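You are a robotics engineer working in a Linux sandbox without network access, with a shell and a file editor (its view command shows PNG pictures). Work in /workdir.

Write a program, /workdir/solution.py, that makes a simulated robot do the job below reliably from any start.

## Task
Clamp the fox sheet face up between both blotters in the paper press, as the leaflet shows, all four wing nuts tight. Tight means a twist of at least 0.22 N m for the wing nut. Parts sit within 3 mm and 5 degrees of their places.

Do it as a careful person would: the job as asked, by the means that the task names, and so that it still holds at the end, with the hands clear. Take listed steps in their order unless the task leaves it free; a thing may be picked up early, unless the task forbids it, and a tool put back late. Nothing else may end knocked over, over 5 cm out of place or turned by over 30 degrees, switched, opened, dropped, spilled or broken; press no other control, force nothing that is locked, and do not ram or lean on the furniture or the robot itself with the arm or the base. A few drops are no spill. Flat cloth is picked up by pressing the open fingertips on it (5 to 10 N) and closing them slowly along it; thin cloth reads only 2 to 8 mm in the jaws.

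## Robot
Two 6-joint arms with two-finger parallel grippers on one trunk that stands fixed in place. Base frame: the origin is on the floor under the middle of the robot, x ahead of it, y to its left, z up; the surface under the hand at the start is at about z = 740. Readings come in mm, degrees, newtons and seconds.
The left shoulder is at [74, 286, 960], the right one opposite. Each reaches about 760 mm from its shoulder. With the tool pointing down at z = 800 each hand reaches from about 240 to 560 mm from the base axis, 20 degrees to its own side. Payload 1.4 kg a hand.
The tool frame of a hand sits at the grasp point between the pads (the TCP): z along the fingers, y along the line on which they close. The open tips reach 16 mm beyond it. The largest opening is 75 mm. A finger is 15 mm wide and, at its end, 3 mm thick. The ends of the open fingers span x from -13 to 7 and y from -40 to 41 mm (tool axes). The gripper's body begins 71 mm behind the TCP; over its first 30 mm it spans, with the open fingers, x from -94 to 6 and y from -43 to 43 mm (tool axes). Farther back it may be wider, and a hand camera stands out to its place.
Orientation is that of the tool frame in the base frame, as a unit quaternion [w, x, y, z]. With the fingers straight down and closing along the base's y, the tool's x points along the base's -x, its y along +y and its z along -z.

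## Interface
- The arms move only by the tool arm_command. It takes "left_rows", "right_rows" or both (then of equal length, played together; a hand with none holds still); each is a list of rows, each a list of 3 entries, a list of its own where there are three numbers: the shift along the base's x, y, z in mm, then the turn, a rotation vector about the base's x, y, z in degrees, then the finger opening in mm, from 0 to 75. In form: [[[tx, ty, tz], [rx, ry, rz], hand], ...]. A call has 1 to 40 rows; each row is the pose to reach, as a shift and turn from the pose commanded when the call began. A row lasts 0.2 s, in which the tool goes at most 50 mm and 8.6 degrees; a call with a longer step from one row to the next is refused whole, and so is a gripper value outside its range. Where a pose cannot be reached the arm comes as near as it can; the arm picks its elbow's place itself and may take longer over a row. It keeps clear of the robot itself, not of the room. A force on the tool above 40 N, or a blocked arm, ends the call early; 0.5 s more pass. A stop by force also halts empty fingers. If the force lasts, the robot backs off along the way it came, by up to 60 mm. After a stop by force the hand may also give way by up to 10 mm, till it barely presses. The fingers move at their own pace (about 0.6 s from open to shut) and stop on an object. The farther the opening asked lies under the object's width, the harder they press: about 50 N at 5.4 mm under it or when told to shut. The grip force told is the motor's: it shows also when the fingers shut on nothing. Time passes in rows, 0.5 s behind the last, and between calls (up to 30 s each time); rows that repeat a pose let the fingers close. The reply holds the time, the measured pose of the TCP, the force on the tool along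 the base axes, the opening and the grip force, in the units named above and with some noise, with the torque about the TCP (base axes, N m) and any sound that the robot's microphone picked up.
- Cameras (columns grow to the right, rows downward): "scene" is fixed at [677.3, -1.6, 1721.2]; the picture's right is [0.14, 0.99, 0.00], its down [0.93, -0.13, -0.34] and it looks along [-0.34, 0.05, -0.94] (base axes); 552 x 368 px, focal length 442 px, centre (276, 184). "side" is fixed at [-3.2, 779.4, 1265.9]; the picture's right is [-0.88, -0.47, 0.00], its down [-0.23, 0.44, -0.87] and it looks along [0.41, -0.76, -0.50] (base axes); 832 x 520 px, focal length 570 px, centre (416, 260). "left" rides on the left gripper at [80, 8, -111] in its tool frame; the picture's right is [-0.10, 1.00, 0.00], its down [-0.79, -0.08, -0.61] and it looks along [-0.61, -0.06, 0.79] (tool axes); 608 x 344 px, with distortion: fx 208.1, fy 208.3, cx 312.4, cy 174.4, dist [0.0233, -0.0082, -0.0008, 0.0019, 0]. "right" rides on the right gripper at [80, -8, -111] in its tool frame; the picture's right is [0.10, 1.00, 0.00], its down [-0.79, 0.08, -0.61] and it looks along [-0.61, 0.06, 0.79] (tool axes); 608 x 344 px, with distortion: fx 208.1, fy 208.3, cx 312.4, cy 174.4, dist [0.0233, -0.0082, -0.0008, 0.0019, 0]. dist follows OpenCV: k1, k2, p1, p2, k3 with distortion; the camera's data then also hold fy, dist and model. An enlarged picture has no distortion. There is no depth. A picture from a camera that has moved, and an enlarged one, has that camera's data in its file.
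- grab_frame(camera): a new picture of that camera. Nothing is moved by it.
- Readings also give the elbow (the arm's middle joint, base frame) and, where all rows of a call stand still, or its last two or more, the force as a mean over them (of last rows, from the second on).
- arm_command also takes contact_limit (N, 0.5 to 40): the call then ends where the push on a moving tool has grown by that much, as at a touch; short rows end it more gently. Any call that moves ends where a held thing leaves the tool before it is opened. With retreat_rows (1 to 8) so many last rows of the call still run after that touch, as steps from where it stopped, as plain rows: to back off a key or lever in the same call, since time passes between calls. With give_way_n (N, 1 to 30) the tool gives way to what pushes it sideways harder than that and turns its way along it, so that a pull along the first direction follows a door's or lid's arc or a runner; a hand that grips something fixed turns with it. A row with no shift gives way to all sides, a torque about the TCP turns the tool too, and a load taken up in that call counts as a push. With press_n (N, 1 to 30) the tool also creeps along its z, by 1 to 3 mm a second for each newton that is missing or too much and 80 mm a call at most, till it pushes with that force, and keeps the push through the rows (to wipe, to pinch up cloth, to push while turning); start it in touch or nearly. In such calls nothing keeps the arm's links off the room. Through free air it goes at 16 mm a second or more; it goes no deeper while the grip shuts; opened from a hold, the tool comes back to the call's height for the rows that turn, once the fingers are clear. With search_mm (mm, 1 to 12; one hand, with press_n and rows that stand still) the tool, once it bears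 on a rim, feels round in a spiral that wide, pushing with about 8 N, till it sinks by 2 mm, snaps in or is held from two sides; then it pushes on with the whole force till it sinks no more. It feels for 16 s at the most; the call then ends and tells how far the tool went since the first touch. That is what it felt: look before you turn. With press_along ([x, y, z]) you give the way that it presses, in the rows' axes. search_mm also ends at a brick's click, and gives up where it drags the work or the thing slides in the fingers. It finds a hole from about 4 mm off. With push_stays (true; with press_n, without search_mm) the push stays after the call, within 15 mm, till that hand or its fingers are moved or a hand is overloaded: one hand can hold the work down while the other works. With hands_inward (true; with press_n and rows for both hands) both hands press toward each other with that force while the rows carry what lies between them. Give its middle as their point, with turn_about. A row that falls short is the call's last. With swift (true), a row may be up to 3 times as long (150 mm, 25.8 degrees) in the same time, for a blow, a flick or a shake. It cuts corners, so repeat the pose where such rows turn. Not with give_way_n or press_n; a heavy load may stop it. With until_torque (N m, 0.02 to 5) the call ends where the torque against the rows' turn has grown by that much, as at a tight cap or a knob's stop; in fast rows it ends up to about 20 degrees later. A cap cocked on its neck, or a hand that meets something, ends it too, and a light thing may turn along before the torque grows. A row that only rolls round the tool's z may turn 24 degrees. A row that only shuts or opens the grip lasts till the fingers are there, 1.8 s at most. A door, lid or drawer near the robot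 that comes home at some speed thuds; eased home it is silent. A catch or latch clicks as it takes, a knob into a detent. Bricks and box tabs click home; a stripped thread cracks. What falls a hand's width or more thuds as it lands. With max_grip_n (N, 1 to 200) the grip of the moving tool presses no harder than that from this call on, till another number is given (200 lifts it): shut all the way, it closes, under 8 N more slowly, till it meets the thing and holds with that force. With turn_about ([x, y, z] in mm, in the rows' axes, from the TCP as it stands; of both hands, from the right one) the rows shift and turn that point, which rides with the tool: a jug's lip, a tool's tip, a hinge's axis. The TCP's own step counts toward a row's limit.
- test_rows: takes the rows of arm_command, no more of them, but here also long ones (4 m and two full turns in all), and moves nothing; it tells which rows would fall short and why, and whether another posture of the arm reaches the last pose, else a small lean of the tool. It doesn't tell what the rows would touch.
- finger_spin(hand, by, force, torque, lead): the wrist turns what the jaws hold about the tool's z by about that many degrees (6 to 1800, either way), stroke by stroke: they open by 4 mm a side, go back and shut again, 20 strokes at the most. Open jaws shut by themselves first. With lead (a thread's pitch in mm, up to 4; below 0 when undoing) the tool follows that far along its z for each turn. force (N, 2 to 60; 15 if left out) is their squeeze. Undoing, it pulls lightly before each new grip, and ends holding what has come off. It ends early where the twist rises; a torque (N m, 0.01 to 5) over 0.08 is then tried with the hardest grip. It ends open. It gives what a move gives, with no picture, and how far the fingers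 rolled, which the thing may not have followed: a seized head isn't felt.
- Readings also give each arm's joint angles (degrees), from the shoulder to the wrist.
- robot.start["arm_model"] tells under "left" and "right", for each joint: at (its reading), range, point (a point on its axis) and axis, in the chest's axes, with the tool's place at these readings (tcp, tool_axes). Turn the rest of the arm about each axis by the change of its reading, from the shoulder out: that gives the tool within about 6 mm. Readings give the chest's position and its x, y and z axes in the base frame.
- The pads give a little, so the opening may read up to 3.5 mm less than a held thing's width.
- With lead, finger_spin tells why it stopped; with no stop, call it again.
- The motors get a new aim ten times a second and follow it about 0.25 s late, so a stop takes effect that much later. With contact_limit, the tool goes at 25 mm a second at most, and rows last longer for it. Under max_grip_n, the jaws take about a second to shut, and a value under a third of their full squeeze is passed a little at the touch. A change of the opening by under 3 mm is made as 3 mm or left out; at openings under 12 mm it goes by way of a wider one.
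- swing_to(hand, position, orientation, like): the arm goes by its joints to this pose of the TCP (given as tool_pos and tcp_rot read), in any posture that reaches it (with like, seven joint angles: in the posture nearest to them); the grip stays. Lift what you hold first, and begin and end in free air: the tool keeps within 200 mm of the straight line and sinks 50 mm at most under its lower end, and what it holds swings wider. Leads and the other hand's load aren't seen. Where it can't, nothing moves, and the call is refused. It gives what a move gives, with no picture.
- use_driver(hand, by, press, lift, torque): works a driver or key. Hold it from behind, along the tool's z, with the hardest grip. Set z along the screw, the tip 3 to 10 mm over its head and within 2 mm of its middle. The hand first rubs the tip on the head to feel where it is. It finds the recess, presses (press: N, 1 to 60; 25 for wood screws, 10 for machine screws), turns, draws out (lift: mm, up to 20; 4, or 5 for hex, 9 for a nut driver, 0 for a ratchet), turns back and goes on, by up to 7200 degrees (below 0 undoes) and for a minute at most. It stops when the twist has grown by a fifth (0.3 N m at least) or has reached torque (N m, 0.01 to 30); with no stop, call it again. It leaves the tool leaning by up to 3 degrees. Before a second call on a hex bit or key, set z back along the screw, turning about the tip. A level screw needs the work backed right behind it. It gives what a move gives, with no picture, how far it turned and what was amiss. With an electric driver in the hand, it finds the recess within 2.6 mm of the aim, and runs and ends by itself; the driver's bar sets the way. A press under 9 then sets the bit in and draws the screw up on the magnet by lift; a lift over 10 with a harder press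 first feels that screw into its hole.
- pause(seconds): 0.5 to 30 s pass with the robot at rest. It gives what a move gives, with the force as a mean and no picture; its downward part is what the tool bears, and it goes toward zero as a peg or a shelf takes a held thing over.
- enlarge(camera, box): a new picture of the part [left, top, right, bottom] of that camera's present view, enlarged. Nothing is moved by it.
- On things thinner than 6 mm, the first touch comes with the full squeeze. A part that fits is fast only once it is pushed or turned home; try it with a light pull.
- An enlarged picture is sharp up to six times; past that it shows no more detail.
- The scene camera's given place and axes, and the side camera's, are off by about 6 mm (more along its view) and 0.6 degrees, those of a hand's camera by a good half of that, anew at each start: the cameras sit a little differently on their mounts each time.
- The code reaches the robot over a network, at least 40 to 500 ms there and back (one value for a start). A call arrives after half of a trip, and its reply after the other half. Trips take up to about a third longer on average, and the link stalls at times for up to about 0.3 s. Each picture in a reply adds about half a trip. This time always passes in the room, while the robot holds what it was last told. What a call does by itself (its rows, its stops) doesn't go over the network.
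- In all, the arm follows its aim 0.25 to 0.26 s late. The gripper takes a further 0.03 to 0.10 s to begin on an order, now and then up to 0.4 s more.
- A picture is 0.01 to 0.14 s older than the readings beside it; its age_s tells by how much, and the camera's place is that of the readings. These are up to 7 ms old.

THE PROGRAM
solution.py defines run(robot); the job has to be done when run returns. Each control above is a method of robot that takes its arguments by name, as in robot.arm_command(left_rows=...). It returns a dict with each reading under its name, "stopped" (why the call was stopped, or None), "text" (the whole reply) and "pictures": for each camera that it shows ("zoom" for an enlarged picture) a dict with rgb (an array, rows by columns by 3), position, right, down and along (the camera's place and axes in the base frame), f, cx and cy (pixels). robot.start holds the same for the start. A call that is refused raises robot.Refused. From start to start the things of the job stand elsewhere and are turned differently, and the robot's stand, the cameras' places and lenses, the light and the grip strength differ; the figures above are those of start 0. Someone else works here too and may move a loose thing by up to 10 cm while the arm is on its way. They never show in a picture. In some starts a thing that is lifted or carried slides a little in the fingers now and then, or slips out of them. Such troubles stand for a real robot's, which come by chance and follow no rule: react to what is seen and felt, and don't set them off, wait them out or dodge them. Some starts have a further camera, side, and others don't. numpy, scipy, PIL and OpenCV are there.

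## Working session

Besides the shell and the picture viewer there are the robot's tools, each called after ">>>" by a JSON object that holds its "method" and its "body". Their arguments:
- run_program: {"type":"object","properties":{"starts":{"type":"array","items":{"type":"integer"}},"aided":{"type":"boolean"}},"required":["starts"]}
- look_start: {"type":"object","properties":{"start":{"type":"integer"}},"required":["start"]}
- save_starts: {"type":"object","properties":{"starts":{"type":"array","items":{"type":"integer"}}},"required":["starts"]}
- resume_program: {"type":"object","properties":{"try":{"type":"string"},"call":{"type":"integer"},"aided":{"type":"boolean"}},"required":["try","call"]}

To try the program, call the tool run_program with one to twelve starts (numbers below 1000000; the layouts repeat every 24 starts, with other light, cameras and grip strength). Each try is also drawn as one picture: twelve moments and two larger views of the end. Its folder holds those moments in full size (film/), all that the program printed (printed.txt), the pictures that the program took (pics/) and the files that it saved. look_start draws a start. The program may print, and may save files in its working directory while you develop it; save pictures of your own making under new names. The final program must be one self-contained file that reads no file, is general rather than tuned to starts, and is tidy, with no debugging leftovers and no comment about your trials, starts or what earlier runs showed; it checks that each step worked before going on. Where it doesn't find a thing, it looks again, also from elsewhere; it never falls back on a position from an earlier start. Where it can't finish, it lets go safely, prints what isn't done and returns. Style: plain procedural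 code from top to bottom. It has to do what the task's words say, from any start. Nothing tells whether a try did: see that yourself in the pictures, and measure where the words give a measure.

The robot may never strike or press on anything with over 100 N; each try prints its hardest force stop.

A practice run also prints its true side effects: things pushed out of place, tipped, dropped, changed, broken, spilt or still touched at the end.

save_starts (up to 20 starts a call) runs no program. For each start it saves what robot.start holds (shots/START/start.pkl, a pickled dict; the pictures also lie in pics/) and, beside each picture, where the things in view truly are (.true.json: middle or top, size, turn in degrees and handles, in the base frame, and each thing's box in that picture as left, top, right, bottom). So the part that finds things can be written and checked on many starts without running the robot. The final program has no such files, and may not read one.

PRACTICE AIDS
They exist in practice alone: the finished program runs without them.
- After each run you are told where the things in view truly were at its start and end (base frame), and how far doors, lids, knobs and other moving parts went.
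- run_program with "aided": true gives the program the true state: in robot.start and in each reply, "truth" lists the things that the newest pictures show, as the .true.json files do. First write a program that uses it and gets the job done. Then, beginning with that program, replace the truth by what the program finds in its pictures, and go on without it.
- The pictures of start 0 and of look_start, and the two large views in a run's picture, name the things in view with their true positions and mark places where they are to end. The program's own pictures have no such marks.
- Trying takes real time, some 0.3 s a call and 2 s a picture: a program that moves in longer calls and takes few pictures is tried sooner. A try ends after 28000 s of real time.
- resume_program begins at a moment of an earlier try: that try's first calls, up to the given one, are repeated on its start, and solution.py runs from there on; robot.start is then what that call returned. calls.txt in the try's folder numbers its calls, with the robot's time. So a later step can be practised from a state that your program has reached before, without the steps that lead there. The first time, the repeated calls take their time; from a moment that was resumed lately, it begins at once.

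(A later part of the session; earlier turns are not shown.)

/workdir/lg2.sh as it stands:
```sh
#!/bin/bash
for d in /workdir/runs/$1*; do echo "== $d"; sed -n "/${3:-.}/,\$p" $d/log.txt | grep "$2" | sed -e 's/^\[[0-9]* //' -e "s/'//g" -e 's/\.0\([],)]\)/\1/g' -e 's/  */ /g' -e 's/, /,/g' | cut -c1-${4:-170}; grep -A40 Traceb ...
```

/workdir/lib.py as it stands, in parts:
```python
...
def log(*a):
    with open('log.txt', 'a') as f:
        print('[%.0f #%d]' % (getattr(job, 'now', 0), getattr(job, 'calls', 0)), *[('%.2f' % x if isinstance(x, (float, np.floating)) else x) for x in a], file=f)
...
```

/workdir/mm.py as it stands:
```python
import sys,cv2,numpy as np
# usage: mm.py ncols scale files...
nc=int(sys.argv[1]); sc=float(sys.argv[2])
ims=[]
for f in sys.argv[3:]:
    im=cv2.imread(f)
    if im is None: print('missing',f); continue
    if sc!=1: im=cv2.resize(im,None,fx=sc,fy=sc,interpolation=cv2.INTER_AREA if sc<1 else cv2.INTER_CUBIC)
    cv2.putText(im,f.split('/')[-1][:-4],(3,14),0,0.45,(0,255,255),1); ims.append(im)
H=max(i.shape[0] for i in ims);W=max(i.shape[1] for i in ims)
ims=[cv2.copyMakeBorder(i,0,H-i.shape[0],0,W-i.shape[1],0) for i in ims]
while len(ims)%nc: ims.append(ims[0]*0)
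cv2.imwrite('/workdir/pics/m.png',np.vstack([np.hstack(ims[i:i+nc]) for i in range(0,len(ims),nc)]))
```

```bash
cd /workdir && ./lg2.sh 048_start58 'slid\|drag\|touched\|RESULT\|TRUE' . 170 | head -48; grep -h ' drag 2' runs/048_start6[79]/log.txt | awk '{print}' | sed 's/  */ /g' | awk -F'want' '{split($2,a,/[][ ]+/); if (a[2]>5||a[2]<-5) print}' | cut -c1-170 | head
```

```text
== /workdir/runs/048_start58
#93] TRUE [558,200] -90.00 [(otter,[0,-1,-5],0,0)]
#93] slide with left [0. 0.] 0.00 [ 0.8 -0.15 -0.59] [ -4.54 48.51 26.98 -122.83 -5.24 87.43] [-0.11 -1.59 0.18]
#97] touched [ 8.54 -0.92 11.69 -0.3 -3.02 -0. ] [-0.11 -0.08 -0.1 -2.47 0.04 0.07]
#99] drag 1 [ 2.88 -2.88] want [ 1.12 -2.63 -0.82] got [ 0.02 1.07 0.02 -2.6 -0.5 ] e [ 1.34 1.53 -0.33] dz -0.20
#101] drag 1 [ 2.09 -2.47] want [ 0.95 -2.21 -0.69] got [ 0.02 0.97 -0.02 -2.31 -0.5 ] e [ 1.31 1.68 -0.41] dz 0.01
#103] drag 1 [ 2.07 -2.32] want [ 1.04 -2.42 -0.66] got [-0.07 0.8 0.02 -1.89 -0.42] e [ 1.56 1.08 -0.57] dz -0.19
#105] drag 1 [ 1.72 -2.07] want [ 0.98 -2.27 -0.59] got [ 0.15 1.03 0.02 -2.49 -0.78] e [ 1.41 1.85 -0.28] dz 0.26
#107] drag 1 [ 1.73 -2.07] want [ 1.15 -2.65 -0.59] got [ 0.04 1.09 -0.01 -2.5 -0.59] e [ 1.49 1.51 -0.37] dz -0.14
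#109] drag 1 [ 1.73 -2.06] want [ 1.37 -3.16 -0.6 ] got [ 0.11 1.4 0.05 -3.39 -0.51] e [ 1.45 1.91 -0.46] dz 0.19
#111] drag 1 [ 1.74 -2.06] want [ 1.83 -4.19 -0.6 ] got [ 0.1 1.59 -0.04 -4.22 -0.97] e [ 1.69 1.76 -0.07] dz 2.54
#113] drag 1 [ 0.74 -1.4 ] want [ 1.53 -3.47 -0.4 ] got [ 0.1 1.36 0.07 -4.27 -0.71] e [1.77 2.55 0.08] dz 4.37
#115] drag 1 [-1.08 -0.3 ] want [-3.8 8.66 -0.04] got [ 0.01 -3.12 -0.09 9.19 0.09] e [-0.77 1.15 0.18] dz -6.55
#117] drag 1 [ 1.24 -0.11] want [ 0.94 -2.19 -0.07] got [ 0.04 1.05 0.07 -2.62 -0.12] e [1.58 2.11 0.36] dz 0.11
#119] drag 1 [1.21 0.03] want [ 1.15 -2.67 -0.04] got [ 0.1 1.07 -0.01 -3.21 -0.3 ] e [1.71 2.26 0.57] dz 3.06
#121] drag 1 [-0.78 0.48] want [-1.45 3.33 0.16] got [-0.03 -1.45 -0. 4.21 0.43] e [-0.5 0.81 0.38] dz -3.07
#123] drag 1 [0.55 0.45] want [ 0.35 -0.84 0.1 ] got [-0.01 0.43 0.08 -1.08 -0.01] e [1.6 1.93 0.6 ] dz -0.19
#124] slid [0.41 0.42] [ 4.14 -5.59 0.09]
#129] RESULT 0 1 [-0.07 -0.51 0.09]
#130] TRUE [558,200] -90.00 [(otter,[4,-5,-5],0,0)]
#130] slide with left [-50. 34.] 0.41 [ 0.8 -0.11 -0.59] [ -2.01 41.08 37.4 -125.57 -5.2 57.46] [ 4.55 -5.76 0.09]
#134] touched [10.26 -0.49 13.28 -0.11 -3.7 -0.09] [-0.12 -0.23 0.13 -3.23 -0.02 -0.06]
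#136] drag 2 [-11.27 4.65] want [ 2.37 -3.65 0.91] got [ 0.08 -0.15 2.38 -3.4 0.74] e [0.77 1.21 0.77] dz 0.96
#138] drag 2 [-10.55 4.63] want [ 2.15 -3.2 0.94] got [-0.03 -0.11 2.1 -2.9 0.79] e [0.81 1.2 0.84] dz 0.71
#140] drag 2 [-9.92 4.3 ] want [ 1.99 -2.87 0.92] got [ 0.04 -0.1 2.1 -2.8 0.78] e [0.67 1.44 0.91] dz 0.68
#142] drag 2 [-7.84 3.89] want [ 1.85 -2.59 1. ] got [-0.07 -0.09 1.92 -2.49 1.01] e [0.64 1.44 0.83] dz 0.58
#144] drag 2 [-6.89 3.34] want [ 1.75 -2.37 0.97] got [ 0.11 -0.11 1.22 -1.5 0.5 ] e [1.2 0.68 1.29] dz 0.68
#146] drag 2 [-6.38 2.97] want [ 1.6 -2.12 0.88] got [-0.12 -0.13 1.35 -1.92 0.59] e [1.23 1.36 1.38] dz 1.73
#148] drag 2 [-3.52 1.86] want [ 0.86 -1.12 0.54] got [-0.05 0.03 0.53 -0.88 0.22] e [1.46 1.34 1.58] dz 0.58
#150] drag 2 [-2.28 1.15] want [ 0.55 -0.7 0.33] got [-0.18 -0.07 0.59 -0.79 0.57] e [1.28 1.67 1.21] dz 0.70
#152] drag 2 [-0.91 0.6 ] want [ 0.22 -0.28 0.17] got [-0.06 0. 0.06 -0.11 0.12] e [1.46 1.41 1.35] dz 0.07
#154] drag 2 [-0.76 0.62] want [ 0.19 -0.24 0.17] got [-0.01 -0.06 0.37 -0.5 0.08] e [1.21 1.84 1.41] dz 0.63
#155] slid [0.15 0.17] [-2.7 -1.76 0.66]
#160] RESULT 0 2 [-0.28 -0.1 0.69]
#161] TRUE [551,204] -88.00 [(otter,[4,-5,-5],-1,0)]
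#161] slide with left [-50. -17.] 0.50 [ 0.79 -0.2 -0.59] [ -22.03 44.79 39.51 -131.01 6.22 -84.26] [-2.81 -1.71 0.69]
#165] touched [ 9.11 -4.04 15.72 -1.66 -3.92 -0.04] [-0.08 -0.29 0.3 -3.89 -0.12 0.06]
#167] drag 1 [-2.41 3.36] want [-0.58 1.42 0.78] got [ 0.01 -0.2 -0.01 0.4 0.2 ] e [-0.54 2.53 0.57] dz 0.45
#169] drag 1 [-2.41 3.37] want [-0.57 1.39 0.78] got [-0.08 -0.64 0.08 1.28 0.41] e [-0.32 1.6 0.71] dz 0.43
#171] drag 1 [-2.21 3.27] want [-0.47 1.18 0.76] got [-0.05 -0.27 0.02 0.81 0.78] e [-0.55 1.84 0.53] dz -0.22
#173] drag 1 [-2.09 2.84] want [-0.44 1.11 0.66] got [ 0.12 -0.31 0.03 0.71 0.21] e [-0.6 1.86 0.97] dz -0.07
#175] drag 1 [-1.9 2.73] want [-0.37 0.95 0.64] got [ 0.08 -0.5 0.06 1.19 0.49] e [-0.41 1.21 0.93] dz -0.01
#177] drag 1 [-1.71 2.63] want [-0.29 0.77 0.62] got [-0.03 -0.2 -0.03 0.59 0.59] e [-0.55 1.62 0.9 ] dz 0.15
#179] drag 1 [-1.63 2.34] want [-0.28 0.75 0.55] got [-0.08 -0.04 0.07 0.13 0.81] e [-0.76 2.03 0.61] dz 0.10
#181] drag 1 [-1.59 2.21] want [-0.27 0.73 0.51] got [-0.02 -0.39 0.03 1.08 0.58] e [-0.54 1.06 0.64] dz -0.17
#183] drag 1 [-1.51 1.92] want [-0.26 0.7 0.44] got [-0.05 -0.22 0.04 0.61 0.63] e [-0.63 1.48 0.46] dz 0.11
#185] drag 1 [-1.29 1.67] want [-0.21 0.58 0.38] got [-0.01 -0.29 0.05 0.72 0.6 ] e [-0.54 1.24 0.3 ] dz 0.20
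#187] drag 1 [-1.22 1.38] want [-0.21 0.57 0.31] got [ 0.1 -0.23 0.05 0.48 -0. ] e [-0.55 1.45 0.69] dz 0.05
[292 #240] drag 2 [ 3.87 -6.1 ] want [-33.74 66.04 -1.47] got [ -0.13 0.07 -32.98 65.61 -2.21] e [-1.3 1.03 -0.35] dz 57.35
[251 #147] drag 2 [-4.78 -1.82] want [ 6.4 -12.13 -0.6 ] got [ 0.02 0.14 6.19 -11.51 -0.52] e [ 0.88 0.98 -0.47] dz -1.09
[737 #440] drag 2 [-1.58 -8.44] want [-30.15 60.18 -1.92] got [ -0.05 -0.24 -29.44 60.08 -2.2 ] e [-0.73 0.57 -0.35] dz 46.72
```

```bash
cd /workdir && cat > t35.py <<'E'
import glob,re,sys,numpy as np
num=lambda s:[float(x) for x in s.split()]
for d in sorted(glob.glob('runs/%s*'%sys.argv[1])):
    cur=None
    for l in open(d+'/log.txt'):
        b=re.findall(r'\[([-0-9. e+]*)\]',l[l.find(']')+1:])
        if 'slide with' in l: cur=dict(arm=l.split('slide with ')[1][0],q=num(b[2]),H=[],e=[],got=[],spot=b[0])
        elif 'touched' in l: cur['z']=num(b[0])[2]
        elif ' drag ' in l: cur['H'].append(num(b[0]));cur['e'].append(num(b[3]));cur['got'].append(num(b[2]))
        elif 'RESULT' in l:
            H=np.array(cur['H']+[[0,0]]);q=cur['q'];e=np.array(cur['e']+[[0,0,0]]);g=np.array(cur['got']+[[0]*5])
            print(d[-2:],l.split('RESULT')[1][1:4],cur['arm'],'pitch%4.0f roll%4.0f z%5.1f n%2d home(%5.1f %5.1f) sumJ4 %5.1f sumJ5 %5.1f e4 %.1f -> %s'%(sum(q[1:4]),q[5],cur['z'],len(H)-1,*H[0],g[:,3].sum(),g[:,4].sum(),np.median(e[:,1]),np.round(num(b[0]),1)))
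E
python3 t35.py 048; ls runs/048_start58/dbg | sed -n 30,60p | grep jpg | tr '\n' ' '
```

```text
50 0 1 r pitch -52 roll -61 z -5.1 n16 home(  1.9   6.0) sumJ4 -12.0 sumJ5  20.9 e4 1.1 -> [ 1.8 -2.1 -0.7]
50 0 2 r pitch -60 roll  -3 z -4.7 n16 home(  2.1  -5.1) sumJ4 -73.7 sumJ5 -21.7 e4 1.7 -> [-4.9  2.3 -0.6]
50 0 1 r pitch -52 roll -61 z -5.5 n16 home( -1.0  -4.2) sumJ4   2.4 sumJ5  -9.3 e4 1.8 -> [ 0.2  1.4 -0.7]
50 1 2 r pitch -60 roll  25 z -1.8 n16 home(  4.9  -5.9) sumJ4  -4.2 sumJ5 -21.1 e4 0.9 -> [-6.  -2.3  0.1]
50 1 1 r pitch -52 roll -61 z -4.6 n10 home( -0.0   3.5) sumJ4  -0.1 sumJ5   1.9 e4 1.3 -> [ 0.1 -0.3  0.1]
50 1 2 r pitch -52 roll -61 z -4.3 n 5 home(  0.1  -2.8) sumJ4   0.9 sumJ5  -1.2 e4 1.3 -> [-0.3  0.2 -0. ]
50 2 1 l pitch -50 roll -86 z  2.3 n12 home( -4.5   0.4) sumJ4  11.9 sumJ5  -2.0 e4 1.4 -> [ 0.6  0.2 -0.8]
50 2 2 l pitch -50 roll -57 z  2.5 n 3 home(  5.2   2.6) sumJ4   3.2 sumJ5   1.1 e4 1.4 -> [-0.1 -0.7 -0.8]
50 2 1 r pitch -52 roll -61 z -5.2 n 6 home( -1.5  -2.2) sumJ4   0.7 sumJ5  -1.1 e4 1.8 -> [ 0.6  0.3 -0.8]
55 0 1 l pitch -52 roll  26 z  6.7 n16 home( -5.7  -0.4) sumJ4  30.0 sumJ5   0.0 e4 1.3 -> [ 5.4 -2.  -1.1]
55 0 2 r pitch -57 roll  -2 z  1.2 n16 home(  3.7  -2.5) sumJ4  29.6 sumJ5  -6.1 e4 -0.0 -> [-0.7  0.1 -1. ]
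55 0 1 r pitch -57 roll -31 z  0.1 n16 home( -2.0   1.1) sumJ4   5.2 sumJ5   3.4 e4 1.7 -> [ 2.2  0.7 -1. ]
55 1 2 r pitch -57 roll  26 z  1.5 n16 home( -2.6  -7.4) sumJ4  -8.9 sumJ5 -28.6 e4 0.8 -> [-2.8  7.6 -1.5]
55 1 1 r pitch -49 roll -88 z  0.3 n16 home(  1.2  -4.8) sumJ4  -2.5 sumJ5 -16.9 e4 1.3 -> [-3.5  3.1 -1.5]
55 1 2 r pitch -57 roll  -2 z  1.7 n16 home(  1.3  -1.7) sumJ4   7.9 sumJ5  -6.8 e4 1.3 -> [-2.2  0.3 -1.5]
55 2 1 r pitch -49 roll  84 z  1.1 n16 home( -3.0  -9.6) sumJ4   0.8 sumJ5 -25.0 e4 1.1 -> [-1.8  5.9 -2.3]
55 2 2 r pitch -57 roll  -2 z  1.6 n16 home(  2.4  -2.5) sumJ4  41.3 sumJ5  -8.6 e4 -0.1 -> [-3.2 -0.3 -2.4]
55 2 1 l pitch -44 roll -88 z  5.4 n16 home( -0.5   1.4) sumJ4   0.7 sumJ5   3.6 e4 1.4 -> [-0.3 -0.3 -2.1]
58 0 1 l pitch -47 roll  87 z 11.7 n13 home(  2.9  -2.9) sumJ4 -17.2 sumJ5  -4.9 e4 1.7 -> [-0.1 -0.5  0.1]
58 0 2 l pitch -47 roll  57 z 13.3 n10 home(-11.3   4.7) sumJ4 -17.3 sumJ5   5.4 e4 1.4 -> [-0.3 -0.1  0.7]
58 0 1 l pitch -47 roll -84 z 15.7 n16 home( -2.4   3.4) sumJ4  10.2 sumJ5   6.7 e4 1.5 -> [ 0.6 -1.  -0.3]
61 0 1 l pitch -35 roll  81 z  2.8 n16 home( -4.8  -0.3) sumJ4  10.8 sumJ5   1.0 e4 1.2 -> [ 1.5 -0.9 -2. ]
61 0 2 r pitch -58 roll  -1 z -2.2 n16 home( -0.3  -5.3) sumJ4  13.8 sumJ5 -18.2 e4 1.1 -> [-2.  3. -2.]
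61 0 1 r pitch -58 roll  -1 z -2.2 n16 home(  2.5  -3.2) sumJ4 -15.7 sumJ5 -12.8 e4 1.5 -> [-3.8  0.6 -2. ]
61 1 2 l pitch -52 roll  27 z  3.5 n16 home( -6.4   1.9) sumJ4 -29.3 sumJ5  10.9 e4 1.5 -> [ 3.7 -4.  -1.7]
61 1 1 l pitch -52 roll  85 z  3.4 n 5 home(  1.1   3.4) sumJ4  -0.2 sumJ5   1.5 e4 1.3 -> [ 0.7  0.4 -1.5]
61 1 2 r pitch -50 roll -87 z -3.5 n 6 home( -3.1  -1.6) sumJ4 -14.2 sumJ5  -1.1 e4 1.1 -> [-0.3  0.5 -1.5]
61 2 1 r pitch -58 roll  -1 z -1.5 n16 home(  1.5  -7.5) sumJ4 -14.3 sumJ5 -30.0 e4 1.2 -> [-6.   4.7 -2.6]
61 2 2 r pitch -58 roll  -1 z -1.3 n16 home( -3.8 -11.9) sumJ4  21.4 sumJ5 -17.3 e4 0.8 -> [-0.3  0.6 -1.7]
61 2 1 l pitch -52 roll -85 z  4.5 n10 home( -2.4  -1.3) sumJ4   9.3 sumJ5  -2.1 e4 1.6 -> [ 0.7 -0.  -1.5]
67 0 1 r pitch -57 roll  -4 z  0.9 n16 home( -5.2   6.2) sumJ4  20.4 sumJ5  23.3 e4 1.4 -> [ 8.1 -1.  -0.4]
67 0 2 r pitch -57 roll  24 z  1.0 n16 home( -3.3   1.6) sumJ4 -27.6 sumJ5   7.7 e4 1.7 -> [ 3.4  0.8 -0.4]
67 0 1 r pitch -57 roll -60 z -1.3 n 6 home( -0.2   1.3) sumJ4   0.1 sumJ5   1.0 e4 1.6 -> [ 0.5 -0.5 -0.4]
67 1 2 r pitch -57 roll -60 z -0.8 n16 home(  4.7  -7.3) sumJ4  68.5 sumJ5 -16.5 e4 -0.1 -> [-10.2  -0.7  -1.7]
67 1 1 r pitch -57 roll -60 z -0.8 n 7 home(  3.8   2.7) sumJ4  -3.0 sumJ5   1.2 e4 1.5 -> [ 0.5  0.4 -1.6]
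67 1 2 r pitch -57 roll -60 z -1.1 n16 home(  0.2  -3.1) sumJ4  -1.6 sumJ5  -1.5 e4 1.6 -> [ 0.2  0.1 -1.7]
67 2 1 l pitch -51 roll  84 z  5.5 n 3 home( -2.1   7.4) sumJ4   3.1 sumJ5   2.5 e4 1.5 -> [-0.2 -0.1 -0.4]
67 2 2 r pitch -49 roll -89 z -1.1 n 5 home( -5.1  -0.2) sumJ4 -14.3 sumJ5  -0.5 e4 1.2 -> [-0.6  0.2 -0.5]
67 2 1 r pitch -57 roll -60 z -0.7 n16 home( -0.6  -3.3) sumJ4   3.2 sumJ5  -7.3 e4 1.6 -> [-0.8  1.  -0.6]
69 0 1 r pitch -57 roll -54 z -0.9 n16 home( -8.2  -7.3) sumJ4  28.9 sumJ5 -21.2 e4 1.3 -> [ 2.6  9.7 -0.2]
69 0 2 r pitch -57 roll -54 z -1.3 n16 home( -4.8  -1.8) sumJ4 -30.1 sumJ5  -4.0 e4 1.6 -> [ 0.3  0.7 -0.1]
69 0 1 r pitch -58 roll  32 z -0.4 n16 home(  2.0  -1.3) sumJ4 -11.2 sumJ5  -4.8 e4 1.4 -> [-2.4 -0.4 -0.1]
69 1 2 l pitch -57 roll  20 z  3.3 n16 home( -7.2  -2.4) sumJ4 -36.6 sumJ5  -8.6 e4 1.5 -> [ 7.6 -1.3 -0.3]
69 1 1 r pitch -57 roll -54 z -0.3 n 4 home(  0.8  -2.5) sumJ4  -0.1 sumJ5  -1.0 e4 1.4 -> [-0.2  0.6 -0.3]
69 1 2 l pitch -57 roll  20 z  3.5 n16 home( -2.5  -0.8) sumJ4 -22.4 sumJ5  -2.8 e4 1.6 -> [ 2.6 -0.4 -0.3]
69 2 1 r pitch -57 roll  32 z  0.5 n16 home(-17.9 -10.0) sumJ4  22.6 sumJ5 -12.3 e4 1.4 -> [ 6.3 10.5  1. ]
69 2 2 r pitch -57 roll -54 z -0.6 n16 home( -1.6  -8.4) sumJ4  67.3 sumJ5 -28.6 e4 0.1 -> [-3.4  7.8  1. ]
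69 2 1 r pitch -57 roll -54 z -0.7 n16 home( -4.0  -6.9) sumJ4  11.7 sumJ5 -14.1 e4 1.3 -> [0.1 2.9 0.8]
016_cal.jpg 017_cal.jpg 018_cal.jpg 019_cal.jpg 020_cal.jpg 021_cal.jpg 022_cal.jpg 023_cal.jpg 024_cal.jpg 025_sheet.jpg 026_held.jpg 027_base.jpg 028_held.jpg 029_laid.jpg 030_laid.jpg 
```

```bash
cd /workdir && python3 mm.py 2 1 runs/048_start58/dbg/030_laid.jpg runs/048_start58/dbg/050_laid.jpg runs/048_start55/dbg/031_laid.jpg runs/048_start67/dbg/031_laid.jpg; grep -h ' cal ' runs/048_start58/log.txt | cut -c1-220; ls runs/048_start58/film
```

```text
[23 #29] cal left 1 1 [-0.13 -0.31 -1.16 -4.02  0.1  -0.69 -0.   -0.01 -0.03 -0.01 -0.    0.   -9.04  7.63 -8.32  2.81  0.6  -1.11 -0.12  0.08  0.03] rms 0.37
[44 #45] cal left 5 5 [  0.23  -0.5    3.85 -10.69   0.16  -1.11  -0.     0.12   0.59   0.49   0.93   0.   -16.32   5.76  21.27   3.03   1.04  -0.91  -0.02  -0.05   0.2 ] rms 1.41
[57 #51] cal right 1 1 [-0.33  0.19  0.4   0.34  0.98 -2.06 -0.    0.01  0.02  0.01  0.    0.   -0.6   4.24 -2.55 -2.41  0.24  5.03  0.02  0.04  0.08] rms 0.34
[72 #67] cal right 5 5 [-0.14  0.97  0.47 -0.38  1.17 -2.5   0.   -0.01  0.06  0.1   0.21  0.    1.43  0.87  6.69 -1.77  0.43  5.45  0.14 -0.26  0.08] rms 0.82
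00_0s.png
01_22s.png
02_39s.png
03_61s.png
04_78s.png
05_96s.png
06_120s.png
07_144s.png
08_163s.png
09_188s.png
10_225s.png
11_243s.png
```

View /workdir/pics/m.png

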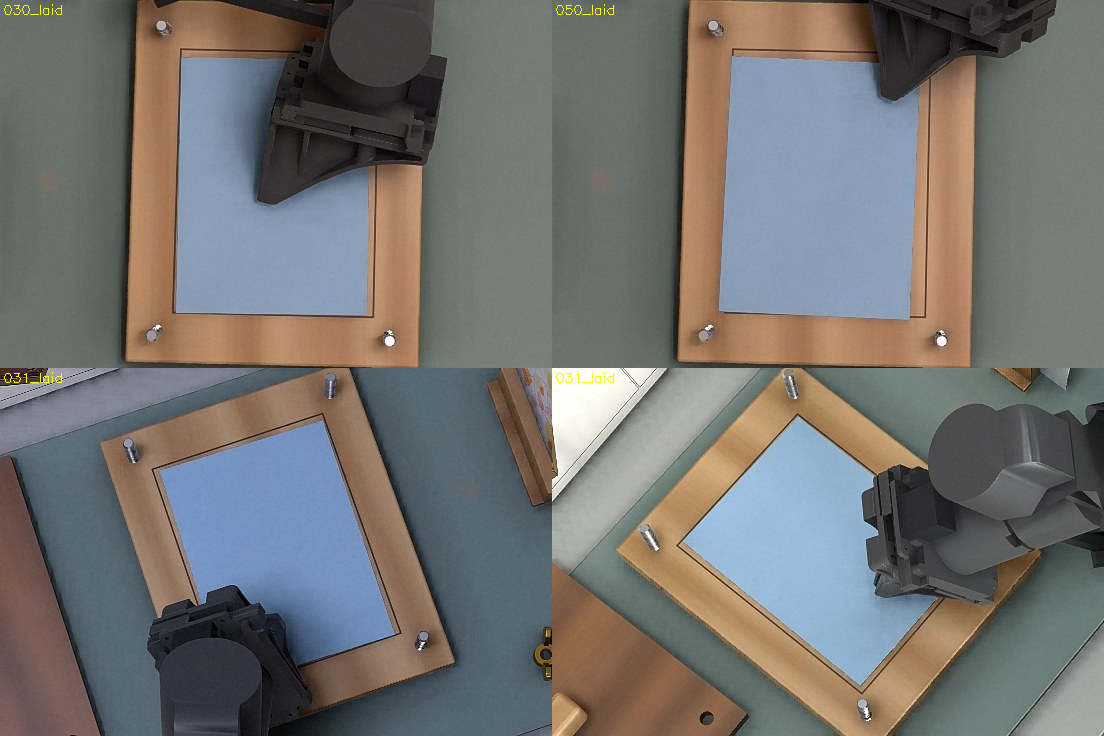

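```bash
cd /workdir && ls && wc -l src/*.py && cat src/h_sheets.py
```

```text
ana1.py
ana2.py
ana3.py
ana4.py
build.py
cal1.pkl
cal1.py
cal2.py
col.py
e1.py
e2.py
ed.py
exp1.py
exp10.py
exp11.py
exp12.py
exp13.py
exp2.py
exp3.py
exp4.py
exp5.py
exp6.py
exp7.py
exp8.py
exp9.py
fing.py
fing2.py
lg.sh
lg2.sh
lib.py
ll.sh
map1.py
meas.py
meas2.py
meas3.py
mm.py
mont.py
off.py
old
pics
pk.sh
runs
shots
solution.py
src
start0
t1.py
t10.py
t11.py
t12.py
t13.py
t14.py
t15.py
t16.py
t17.py
t18.py
t19.py
t2.py
t20.py
t21.py
t22.py
t23.py
t24.py
t25.py
t26.py
t27.py
t28.py
t29.py
t3.py
t30.py
t31.py
t32.py
t33.py
t34.py
t35.py
t4.py
t5.py
t6.py
t7.py
t8.py
t9.py
t_cand.py
tab.py
   124 src/a_geom.py
   404 src/b_arm.py
   170 src/c_vis.py
   207 src/d_shapes.py
   107 src/dev.py
   343 src/e_survey.py
    74 src/f_cal.py
    97 src/g_grip.py
   347 src/h_sheets.py
   164 src/i_plate.py
   221 src/j_small.py
   180 src/k_nuts.py
   232 src/l_moving.py
   266 src/m_steps.py
  2936 total
# ---------------------------------------------------------------- sheets

SHEET_OPENING, SHEET_BITE = 26, 28
# Let go at this tilt, a sheet is neither drawn along by the finger nor pushed away by it.
NEUTRAL_TILT = 36
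# A sheet is slid with the nearly shut fingers, whose lowest corner presses on it with this force.
SLIDING_OPENING, SLIDING_FORCE = 4, 1.5
SLIDING_CORNERS = np.array(list(itertools.product((6.0, -5.5), (5, -5), [16])))
# The upper blotter is laid this much short, on the fox sheet, so that its edge cannot catch that sheet's edge.
LAID_SHORT = (0, 0, 0)
# How far from its middle, on the mean, a sliding sheet rubs on what lies under it.
RUB_RADIUS = 55


def stack_height(count):
    return sum(2 * sheet.kind.half[2] for sheet in job.sheets[:count])


def sheet_places(index):
    """The poses in which the sheet may be laid on the base; a blotter may lie either way up."""
    kind = job.sheets[index].kind
    return [job.base @ flat(0, 0, stack_height(index) + kind.half[2], yaw) @ pose(rot(Y, flip), LAID_SHORT[index] * Y)
            for yaw in (0, 180) for flip in ((0,) if kind is FOX else (0, 180))]


def propped(place, kind, tilt):
    """The sheet with its far edge at its place and its held edge raised."""
    return turned(place, apply(place, -kind.half[1] * Y), unit(np.cross(place[:3, 1], Z)), tilt)


def sheet_grip(kind, side, lean):
    """The tool in the sheet's axes, holding the middle of its top edge."""
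    R = np.c_[side * X, side * Z, -Y] @ rot(Y, -lean)
    return pose(R, (kind.half[1] - SHEET_BITE) * Y - R @ (16 * Z))


def easing_down(place, kind, hold, tilt):
    """The opening, and the tool poses, in which the lower finger lets the sheet's edge sink and leaves it."""
    R = (propped(place, kind, tilt) @ inv(hold))[:3, :3]
    width, back, up_finger = 2 * kind.half[1], place[:3, 1], propped(place, kind, tilt)[:3, 1]
    last = np.degrees((15 + 12 * up_finger[2]) / width)
    opening = min(74, 2 * width * np.sin(np.radians(tilt - last - 2)))
    first = tilt - np.degrees(np.arcsin(opening / 2 / width))
    tip = [0, -np.sign(R[2, 1]) * opening / 2, 16]
    bite = kind.half[1] - apply(inv(hold), 16 * Z)[1]
    edges = [(apply(propped(place, kind, a), kind.half[1] * Y), depth)
             for a, depth in zip(np.linspace(first, last, 4), np.linspace(bite - 6, 12, 4))]
    poses = [pose(R, edge - depth * up_finger - R @ tip) for edge, depth in edges[1:]]
    return opening, poses + [shifted(poses[-1], 22 * back), shifted(poses[-1], 22 * back + 30 * Z)]


def plan_laying(arm, index, grip):
    """The rating, the place and the tilt for each way to lay a sheet that is held so."""
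    kind, options = job.sheets[index].kind, []
    skip = [name_of(other) for other in job.sheets[:index + 1]]
    for place in sheet_places(index):
        for tilt in sorted(range(28, 70, 4), key=lambda tilt: abs(tilt - NEUTRAL_TILT)):
            held = propped(place, kind, tilt) @ grip
            opening, poses = easing_down(place, kind, inv(grip), tilt)
            room = room_along(arm, [held, shifted(held, 30 * Z)] + poses)
            if (room > 2 and posture_ok(arm, held, 4, 8, skip)
                    and all(posture_ok(arm, T, opening, 8, skip + ["base"]) for T in poses[2:])):
                options.append((min(room, 8) - abs(tilt - NEUTRAL_TILT), place, tilt))
                break
    return options


def plan_sheet(index):
    """The arm and the grip that lay this sheet best, with room to spare."""
    sheet, options = job.sheets[index], []
    skip = [name_of(other) for other in job.sheets[:index + 1]]
    for arm, side, lean in itertools.product(job.arms, (1, -1), (-12, 0, 12, 24, 36)):
        grip = sheet_grip(sheet.kind, side, lean)
        room = room_along(arm, [sheet.T @ grip, shifted(sheet.T @ grip, 50 * Z)])
        if room > 2 and posture_ok(arm, sheet.T @ grip, SHEET_OPENING, 6, skip):
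            options += [(rating + min(room - 8, 0) - abs(lean) / 4 - 2 * arm.side + whim(), arm, grip)
                        for rating, _, _ in plan_laying(arm, index, grip)]
    if not options:
        raise Trouble("no hand can bring the sheet to the press")
    return max(options, key=lambda o: o[0])[1:]


def take_sheet(arm, sheet, grip):
    above = shifted(sheet.T @ grip, 50 * Z)
    beside = shifted(above, 55 * sheet.T[:3, 2])
    travel(arm, beside if posture_ok(arm, beside, SHEET_OPENING, 10) else above, SHEET_OPENING)
    view = hand_view(arm, apply(sheet.T, sheet.kind.body[0]), 15)
    view.screens.append(apply(sheet.T, block((56, 18), 0, 12) - (sheet.kind.half[1] - 9) * Y))
    guesses = [shifted(sheet.T, aside * sheet.T[:3, 2]) for aside in (0, 5, -5, 10, -10)]
    T, found = best_fit(view, sheet.kind, guesses, 5, [6, 6, 2, 1, 0.7, 3])
    show("sheet", view, between(sheet.T, T), found)  # DEV
    if found < 0.4:
        raise Trouble("a sheet is not where it was seen")
    sheet.T = T
    checked(glide(arm, shifted(T @ grip, 50 * Z), shifted(T @ grip, 38 * Z)))
    settle(arm, shifted(T @ grip, 38 * Z), 2.5)
    checked(glide(arm, T @ grip, speed=10))
    settle(arm, T @ grip, 1.2)
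    take_hold(arm, sheet, 2 * sheet.kind.half[2])
    checked(rise(arm, 50, 12))


def see_held_sheet(arm):
    """Measures how the sheet lies in the hand; along its line of sight the camera tells little."""
    sheet, expected = arm.held, tool_pose(arm) @ arm.hold
    view = scene_view(apply(expected, sheet.kind.body[0]), 25)
    guesses = [expected @ flat(0, slid, 0) for slid in (0, -8, -16)]
    T, found = best_fit(view, sheet.kind, guesses, 6, [5, 5, 0.02, 1, 1, 3])
    show("held", view, between(expected, T), found)  # DEV
    if found < 0.45:
        raise Trouble("the sheet is not in the hand as it was")
    sight = unit(T[:3, 3] - view.T[:3, 3])
    off_plane = (T[:3, 3] - expected[:3, 3]) @ expected[:3, 2]
    carry(arm, inv(tool_pose(arm)) @ shifted(T, -0.7 * sight * off_plane / (sight @ expected[:3, 2])))


def check_base(arm):
    """Makes sure with the fixed camera that the base, as far as it shows, still stands where it did."""
    view = scene_view(apply(job.base, corners(PRESS)), 15)
    view.screens += [apply(tool_pose(arm) @ arm.hold, piece) for piece in arm.held.kind.body]
    rim = make_kind(BASE.body, woody, any_edge, 8, BASE.marks)
    T, found = fit(view, job.base, rim, [3, 3, 0.02, 0.02, 0.02, 1], [8, 5, 3])
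    show("base", view, between(job.base, T), found)  # DEV
    if found < 0.25 or np.linalg.norm(between(job.base, T)) > 3.5:
        raise Trouble("the base is not where it was")


def lay_sheet(arm, index):
    """Holds the sheet's far edge just over its line, lets the near edge down and draws the finger out."""
    sheet, options = arm.held, plan_laying(arm, index, inv(arm.hold))
    if not options:
        raise Trouble("the hand cannot lay the sheet as it holds it")
    _, place, tilt = max(options, key=lambda o: o[0])
    log("PLAN", arm.name, tilt, inv(arm.hold)[:3, 2])  # DEV
    wanted = propped(place, sheet.kind, tilt)
    travel(arm, shifted(wanted, 30 * Z) @ inv(arm.hold))
    see_held_sheet(arm)
    check_base(arm)
    T = shifted(wanted, 11 * Z) @ inv(arm.hold)
    checked(glide(arm, T, speed=10))
    settle(arm, T, 1.2, 3)
    see_held_sheet(arm)
    checked(glide(arm, shifted(wanted, 2.5 * Z) @ inv(arm.hold), speed=4))
    log("touch", between(wanted, tool_pose(arm) @ arm.hold), arm.force)  # DEV
    opening, poses = easing_down(place, sheet.kind, arm.hold, tilt)
    let_go(arm, opening, "laid")
    sheet.T = place
    checked(glide(arm, *poses, speed=10))
    park(arm)


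def rough_offset(view, index):
    """About where a laid blotter is, by the blue that it shows; blue over the lower one's margin tells nothing."""
    image, shown = top_down(view, BASE_Z)
    if index:
        lower, fox = (box_distance(sheet.T, (*sheet.kind.half[:2], 99), map_points(BASE_Z)) for sheet in job.sheets[:2])
        shown &= (lower > 1) | (fox < -1)
    yaws, near = heading(job.base[:3, 0]) + np.arange(-24, 25, 2), np.linalg.norm(MAP - job.base[:2, 3], axis=2) < 80
    for T in rectangles((2 * bluish(image) - 1) * shown, BLOTTER.half[:2], BASE_Z, yaws, near, 1):
        T = inv(job.base) @ T
        return np.r_[T[:2, 3], heading(T[:3, 0])]
    raise Trouble("a sheet is not on the base")


def without_wood(view):
    """The view with the base's wood, its shades and its outline evenly light, and with what is blue dark."""
    wood = sample(view.image, project(view, apply(job.base, along_sides(corners(np.subtract(PRESS, 6)), 20)[0])))
    blue = view.image[..., 2:] - view.image[..., :1] * np.percentile(wood[:, 2] / (wood[:, 0] + 1), 35)
    return SimpleNamespace(**{**vars(view), "image": np.clip(120 - blue, 0, 120).repeat(3, 2).astype("f4")})


def sheet_offset(index, afresh):
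    """How far a laid sheet is from its place, in the base's axes: shift in x and y, and turn.

    The upper blotter shows a clear edge only where it juts over the lower one, elsewhere a faint shade.
    """
    sheet = job.sheets[index]
    level = job.base @ flat(0, 0, stack_height(index + 1) - sheet.kind.half[2])
    view = scene_view(apply(level, corners(sheet.kind.half)), 35)
    reach = 24 if afresh and sheet.kind is FOX else 7
    if afresh and sheet.kind is BLOTTER:
        sheet.offset = rough_offset(view, index)
        log("rough", sheet.offset)  # DEV
    P, D = along_sides(corners(sheet.kind.half), 30)
    normals = np.cross(D, Z)
    levers = np.c_[normals[:, :2], np.radians(np.cross(P, normals)[:, 2])]
    shown = in_sight(view, apply(level, P)) & uncovered(view.T[:3, 3], apply(level, P), view.screens, 4)

    def seen(view, rule):
        expected, span = level @ flat(*sheet.offset[:2], 0, sheet.offset[2]), reach * pixels_per_mm(view, level)
        spots, _, strength = find_edges(view, expected, P, D, rule, span)
        job.last_fit = view, spots, strength * shown, strength * shown  # DEV
        jut = ((apply(inv(level), back_project(view, spots, level[2, 3])) - P) * normals).sum(1)
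        return jut, strength * shown / max(shown.sum(), 40)

    clear_jut, clear = seen(view, blue_outside) if sheet.kind is FOX else seen(without_wood(view), dark_inside)
    faint_jut, faint = seen(view, shaded_outside) if index == 2 else (0, 0 * clear)
    beneath = levers @ job.sheets[0].offset if index == 2 else -99
    best = sheet.offset
    for step, count in ((1, reach), (0.15, 8)):
        shifts = np.arange(-count, count + 1) * step
        trials = best + np.array(list(itertools.product(shifts, shifts, np.arange(-8, 9) * step * 0.6)))
        juts = trials @ levers.T
        score = (np.exp(-((np.maximum(juts, beneath) - clear_jut) / (0.6 + step)) ** 2 / 2) @ clear
                 + (np.exp(-((juts - faint_jut) / (0.6 + step)) ** 2 / 2) * (juts < beneath - 1)) @ faint / 2)
        best = trials[np.argmax(score - 0.002 * np.linalg.norm(trials - sheet.offset, axis=1))]
    show("laid", view, index, best, score.max(), shown.sum())  # DEV
    if score.max() < 0.3:
        raise Trouble("a sheet is not on the base")
    sheet.offset, sheet.T = best, level @ flat(*best[:2], 0, best[2])
    return best


def amiss(offset):
    """The shift of a sheet with this offset, and as much of its turn, in radians, as is worth correcting."""
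    return offset * [1, 1, 0], np.radians(offset[2] - np.clip(offset[2], -1.5, 1.5))


def way_home(offset, spot):
    """The shift that takes a spot of a sheet with this offset to where the spot belongs."""
    shift, turn = amiss(offset)
    return -shift - turn * np.cross(Z, spot)


def left_askew(offset, spot):
    """How many mm the sheet is still out of place, by its turn about the spot, when that spot is drawn home."""
    shift, turn = amiss(offset)
    return abs(RUB_RADIUS ** 2 * turn - np.cross(spot, shift)[2]) / np.hypot(RUB_RADIUS, np.linalg.norm(spot))


def touching_corner(R):
    """From the TCP to the lowest point of the nearly shut fingers."""
    points = SLIDING_CORNERS @ R.T
    return points[points[:, 2] < points[:, 2].min() + 1].mean(0)


def sliding_poses(sheet, spot):
    """The rating, the arm and the tool pose of each way to put the fingertips on the spot.

    The hand leans far over, so that the soft wrist keeps the touch light; it had better trail than plough.
    """
    skip = [name_of(other) for other in job.sheets if other.state == "laid"]
    outline = apply(sheet.T, along_sides(corners(sheet.kind.half), 8)[0])
    point, shift = apply(sheet.T, spot + sheet.kind.half[2] * Z), job.base[:3, :3] @ way_home(sheet.offset, spot)
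    for arm, lean, turn in itertools.product(job.arms, (38, 46, 54), range(-90, 91, 30)):
        outward = unit((point - arm.root) * [1, 1, 0])
        R = rot(np.cross(outward, Z), lean) @ pointing_down(heading(outward) + turn)
        T = pose(R, point - touching_corner(R))
        q, room = joints_for(arm, T)
        room = min(room, joints_for(arm, shifted(T, shift + 15 * unit(shift)))[1])
        if room > 4 and room_for(arm, T, SLIDING_OPENING, skip, lift=25) > 0:
            shown = uncovered(job.scene_pose[:3, 3], outline, arm_bodies(arm, q), 4).reshape(2, 2, -1)
            slope = np.degrees(np.arcsin(unit(levers(arm, q, touching_corner(R))[3])[2]))
            yield (min(room, 15) - abs(abs(slope) - 46) / 2 + 2 * shown.sum((0, 2)).min()
                   - 6 * max(0, outward @ unit(shift)) + (point - sheet.T[:3, 3]) @ shift / 150 + whim(), arm, T)


def plan_sliding(sheet):
    """The spot, the arm and the tool pose with which a laid sheet is best drawn to its place."""
    spots = np.array(list(itertools.product((-50, -25, 0, 25, 50), (-34, -17, 0, 17, 34), [0])), float)
    options, tried = [], 0
    for spot in sorted(spots, key=lambda spot: left_askew(sheet.offset, spot)):
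        poses = list(sliding_poses(sheet, spot))
        options += [(rating - 7 * max(0.7, left_askew(sheet.offset, spot)), spot, arm, T) for rating, arm, T in poses]
        tried += bool(poses)
        if tried == 8:
            break
    if not options:
        raise Trouble("no hand can reach a sheet that is out of place")
    return max(options, key=lambda o: o[0])[1:]


def bearing(arm, q):
    """The joint command under which the tool at q bears its burden and no joint is urged on."""
    return q + arm.sag - SOFTNESS * load_torques(arm, q)


def touch_lightly(arm):
    """Swings the fingertips down by the wrist until they rest on something."""
    arm.burden = SLIDING_FORCE * Z
    for _ in range(10):
        before = tool_pose(arm)[2, 3]
        checked(send(arm, joint_rows(arm, [bearing(arm, arm.q)], 3)))
        if before - tool_pose(arm)[2, 3] < 0.6:
            return
    raise Trouble("the fingertips did not get down on the sheet")


def slide_sheet(index):
    """Rests the fingertips on a laid sheet and draws it toward its place under the fixed camera."""
    sheet = job.sheets[index]
    spot, arm, T = plan_sliding(sheet)
    corner = touching_corner(T[:3, :3])
    log("slide with", arm.name, spot[:2], left_askew(sheet.offset, spot), T[:3, 2], joints_for(arm, T)[0], sheet.offset)  # DEV
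    q = joints_for(arm, T)[0]
    lift = np.eye(6)[3] / levers(arm, q, corner)[3, 2]
    travel(arm, shifted(true_pose(arm, q + 8 * lift), 15 * Z), SLIDING_OPENING)
    checked(glide(arm, true_pose(arm, q + 8 * lift), speed=8))
    touch_lightly(arm)
    log("touched", between(T, tool_pose(arm)), arm.q - q)  # DEV
    used, leads = [job.big, 3, 4], np.array([FRICTION_BAND * [1, 1, 1, 0, 1, 1] * way for way in (0, 1, -1)])
    for _ in range(16):
        home = job.base[:3, :3] @ way_home(sheet_offset(index, False), spot)
        outward = unit((tool_pose(arm)[:3, 3] - arm.root) * [1, 1, 0])
        if np.linalg.norm(home) < 0.7:
            break
        step = np.zeros(6)
        step[used] = np.linalg.solve(levers(arm, arm.q + arm.errors[:6], corner)[used].T, home * min(0.8, 6 / np.linalg.norm(home)))
        way = (np.sign(step) * (np.abs(step) > [1, 0.06, 0.1, 0, 0.1, 1])).astype(int)
        goal, before, was = arm.q + step, arm.q, tool_pose(arm)
        checked(send(arm, joint_rows(arm, [bearing(arm, goal) + leads[way, np.arange(6)]], 2)))
        log("  drag", job.big, np.array([home @ outward, np.cross(outward, home)[2]]), "want", step[used], "got", (arm.q - before)[:5], "e", (inverse(arm, arm.command)[0] - arm.q)[used], "dz", (tool_pose(arm) - was)[2, 3])  # DEV
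        leads[way, np.arange(6)] += 0.6 * (goal - arm.q) * np.abs(way) * [1, 1, 1, 0, 1, 1]
    log("slid", np.array([home @ outward, np.cross(outward, home)[2]]), sheet.offset)  # DEV
    arm.burden = 0 * Z
    checked(send(arm, joint_rows(arm, [bearing(arm, arm.q + 10 * lift)], 4)))
    checked(rise(arm, 25, 8))
    park(arm)


def true_up(index):
    """Measures a laid sheet and slides it to its place where that is needed."""
    for shift, turn in ((1.2, 2.5), (1.2, 2.8), (1.2, 3), (1.5, 3), (1.5, 3.2), (1.8, 3.4), (2.1, 3.6), (2.4, 3.8)):
        offset = sheet_offset(index, True)
        if np.hypot(*offset[:2]) < shift and abs(offset[2]) < turn:
            return
        slide_sheet(index)
        rel("blotter", "fox sheet")  # DEV
    raise Trouble("a sheet could not be brought to its place")


def stack_sheets():
    for index, sheet in enumerate(job.sheets):
        if sheet.state == "racked":
            arm, grip = plan_sheet(index)
            take_sheet(arm, sheet, grip)
        if sheet.state == "held":
            lay_sheet(holder_of(sheet), index)
            rel("blotter", "fox sheet"); snapshot("laid%d" % index)  # DEV
        if index == job.stacked:
            true_up(index)
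            if index == 1:
                sheet_offset(0, False)
            job.stacked += 1
    rel("blotter", "fox sheet"); snapshot("sheets")  # DEV
```

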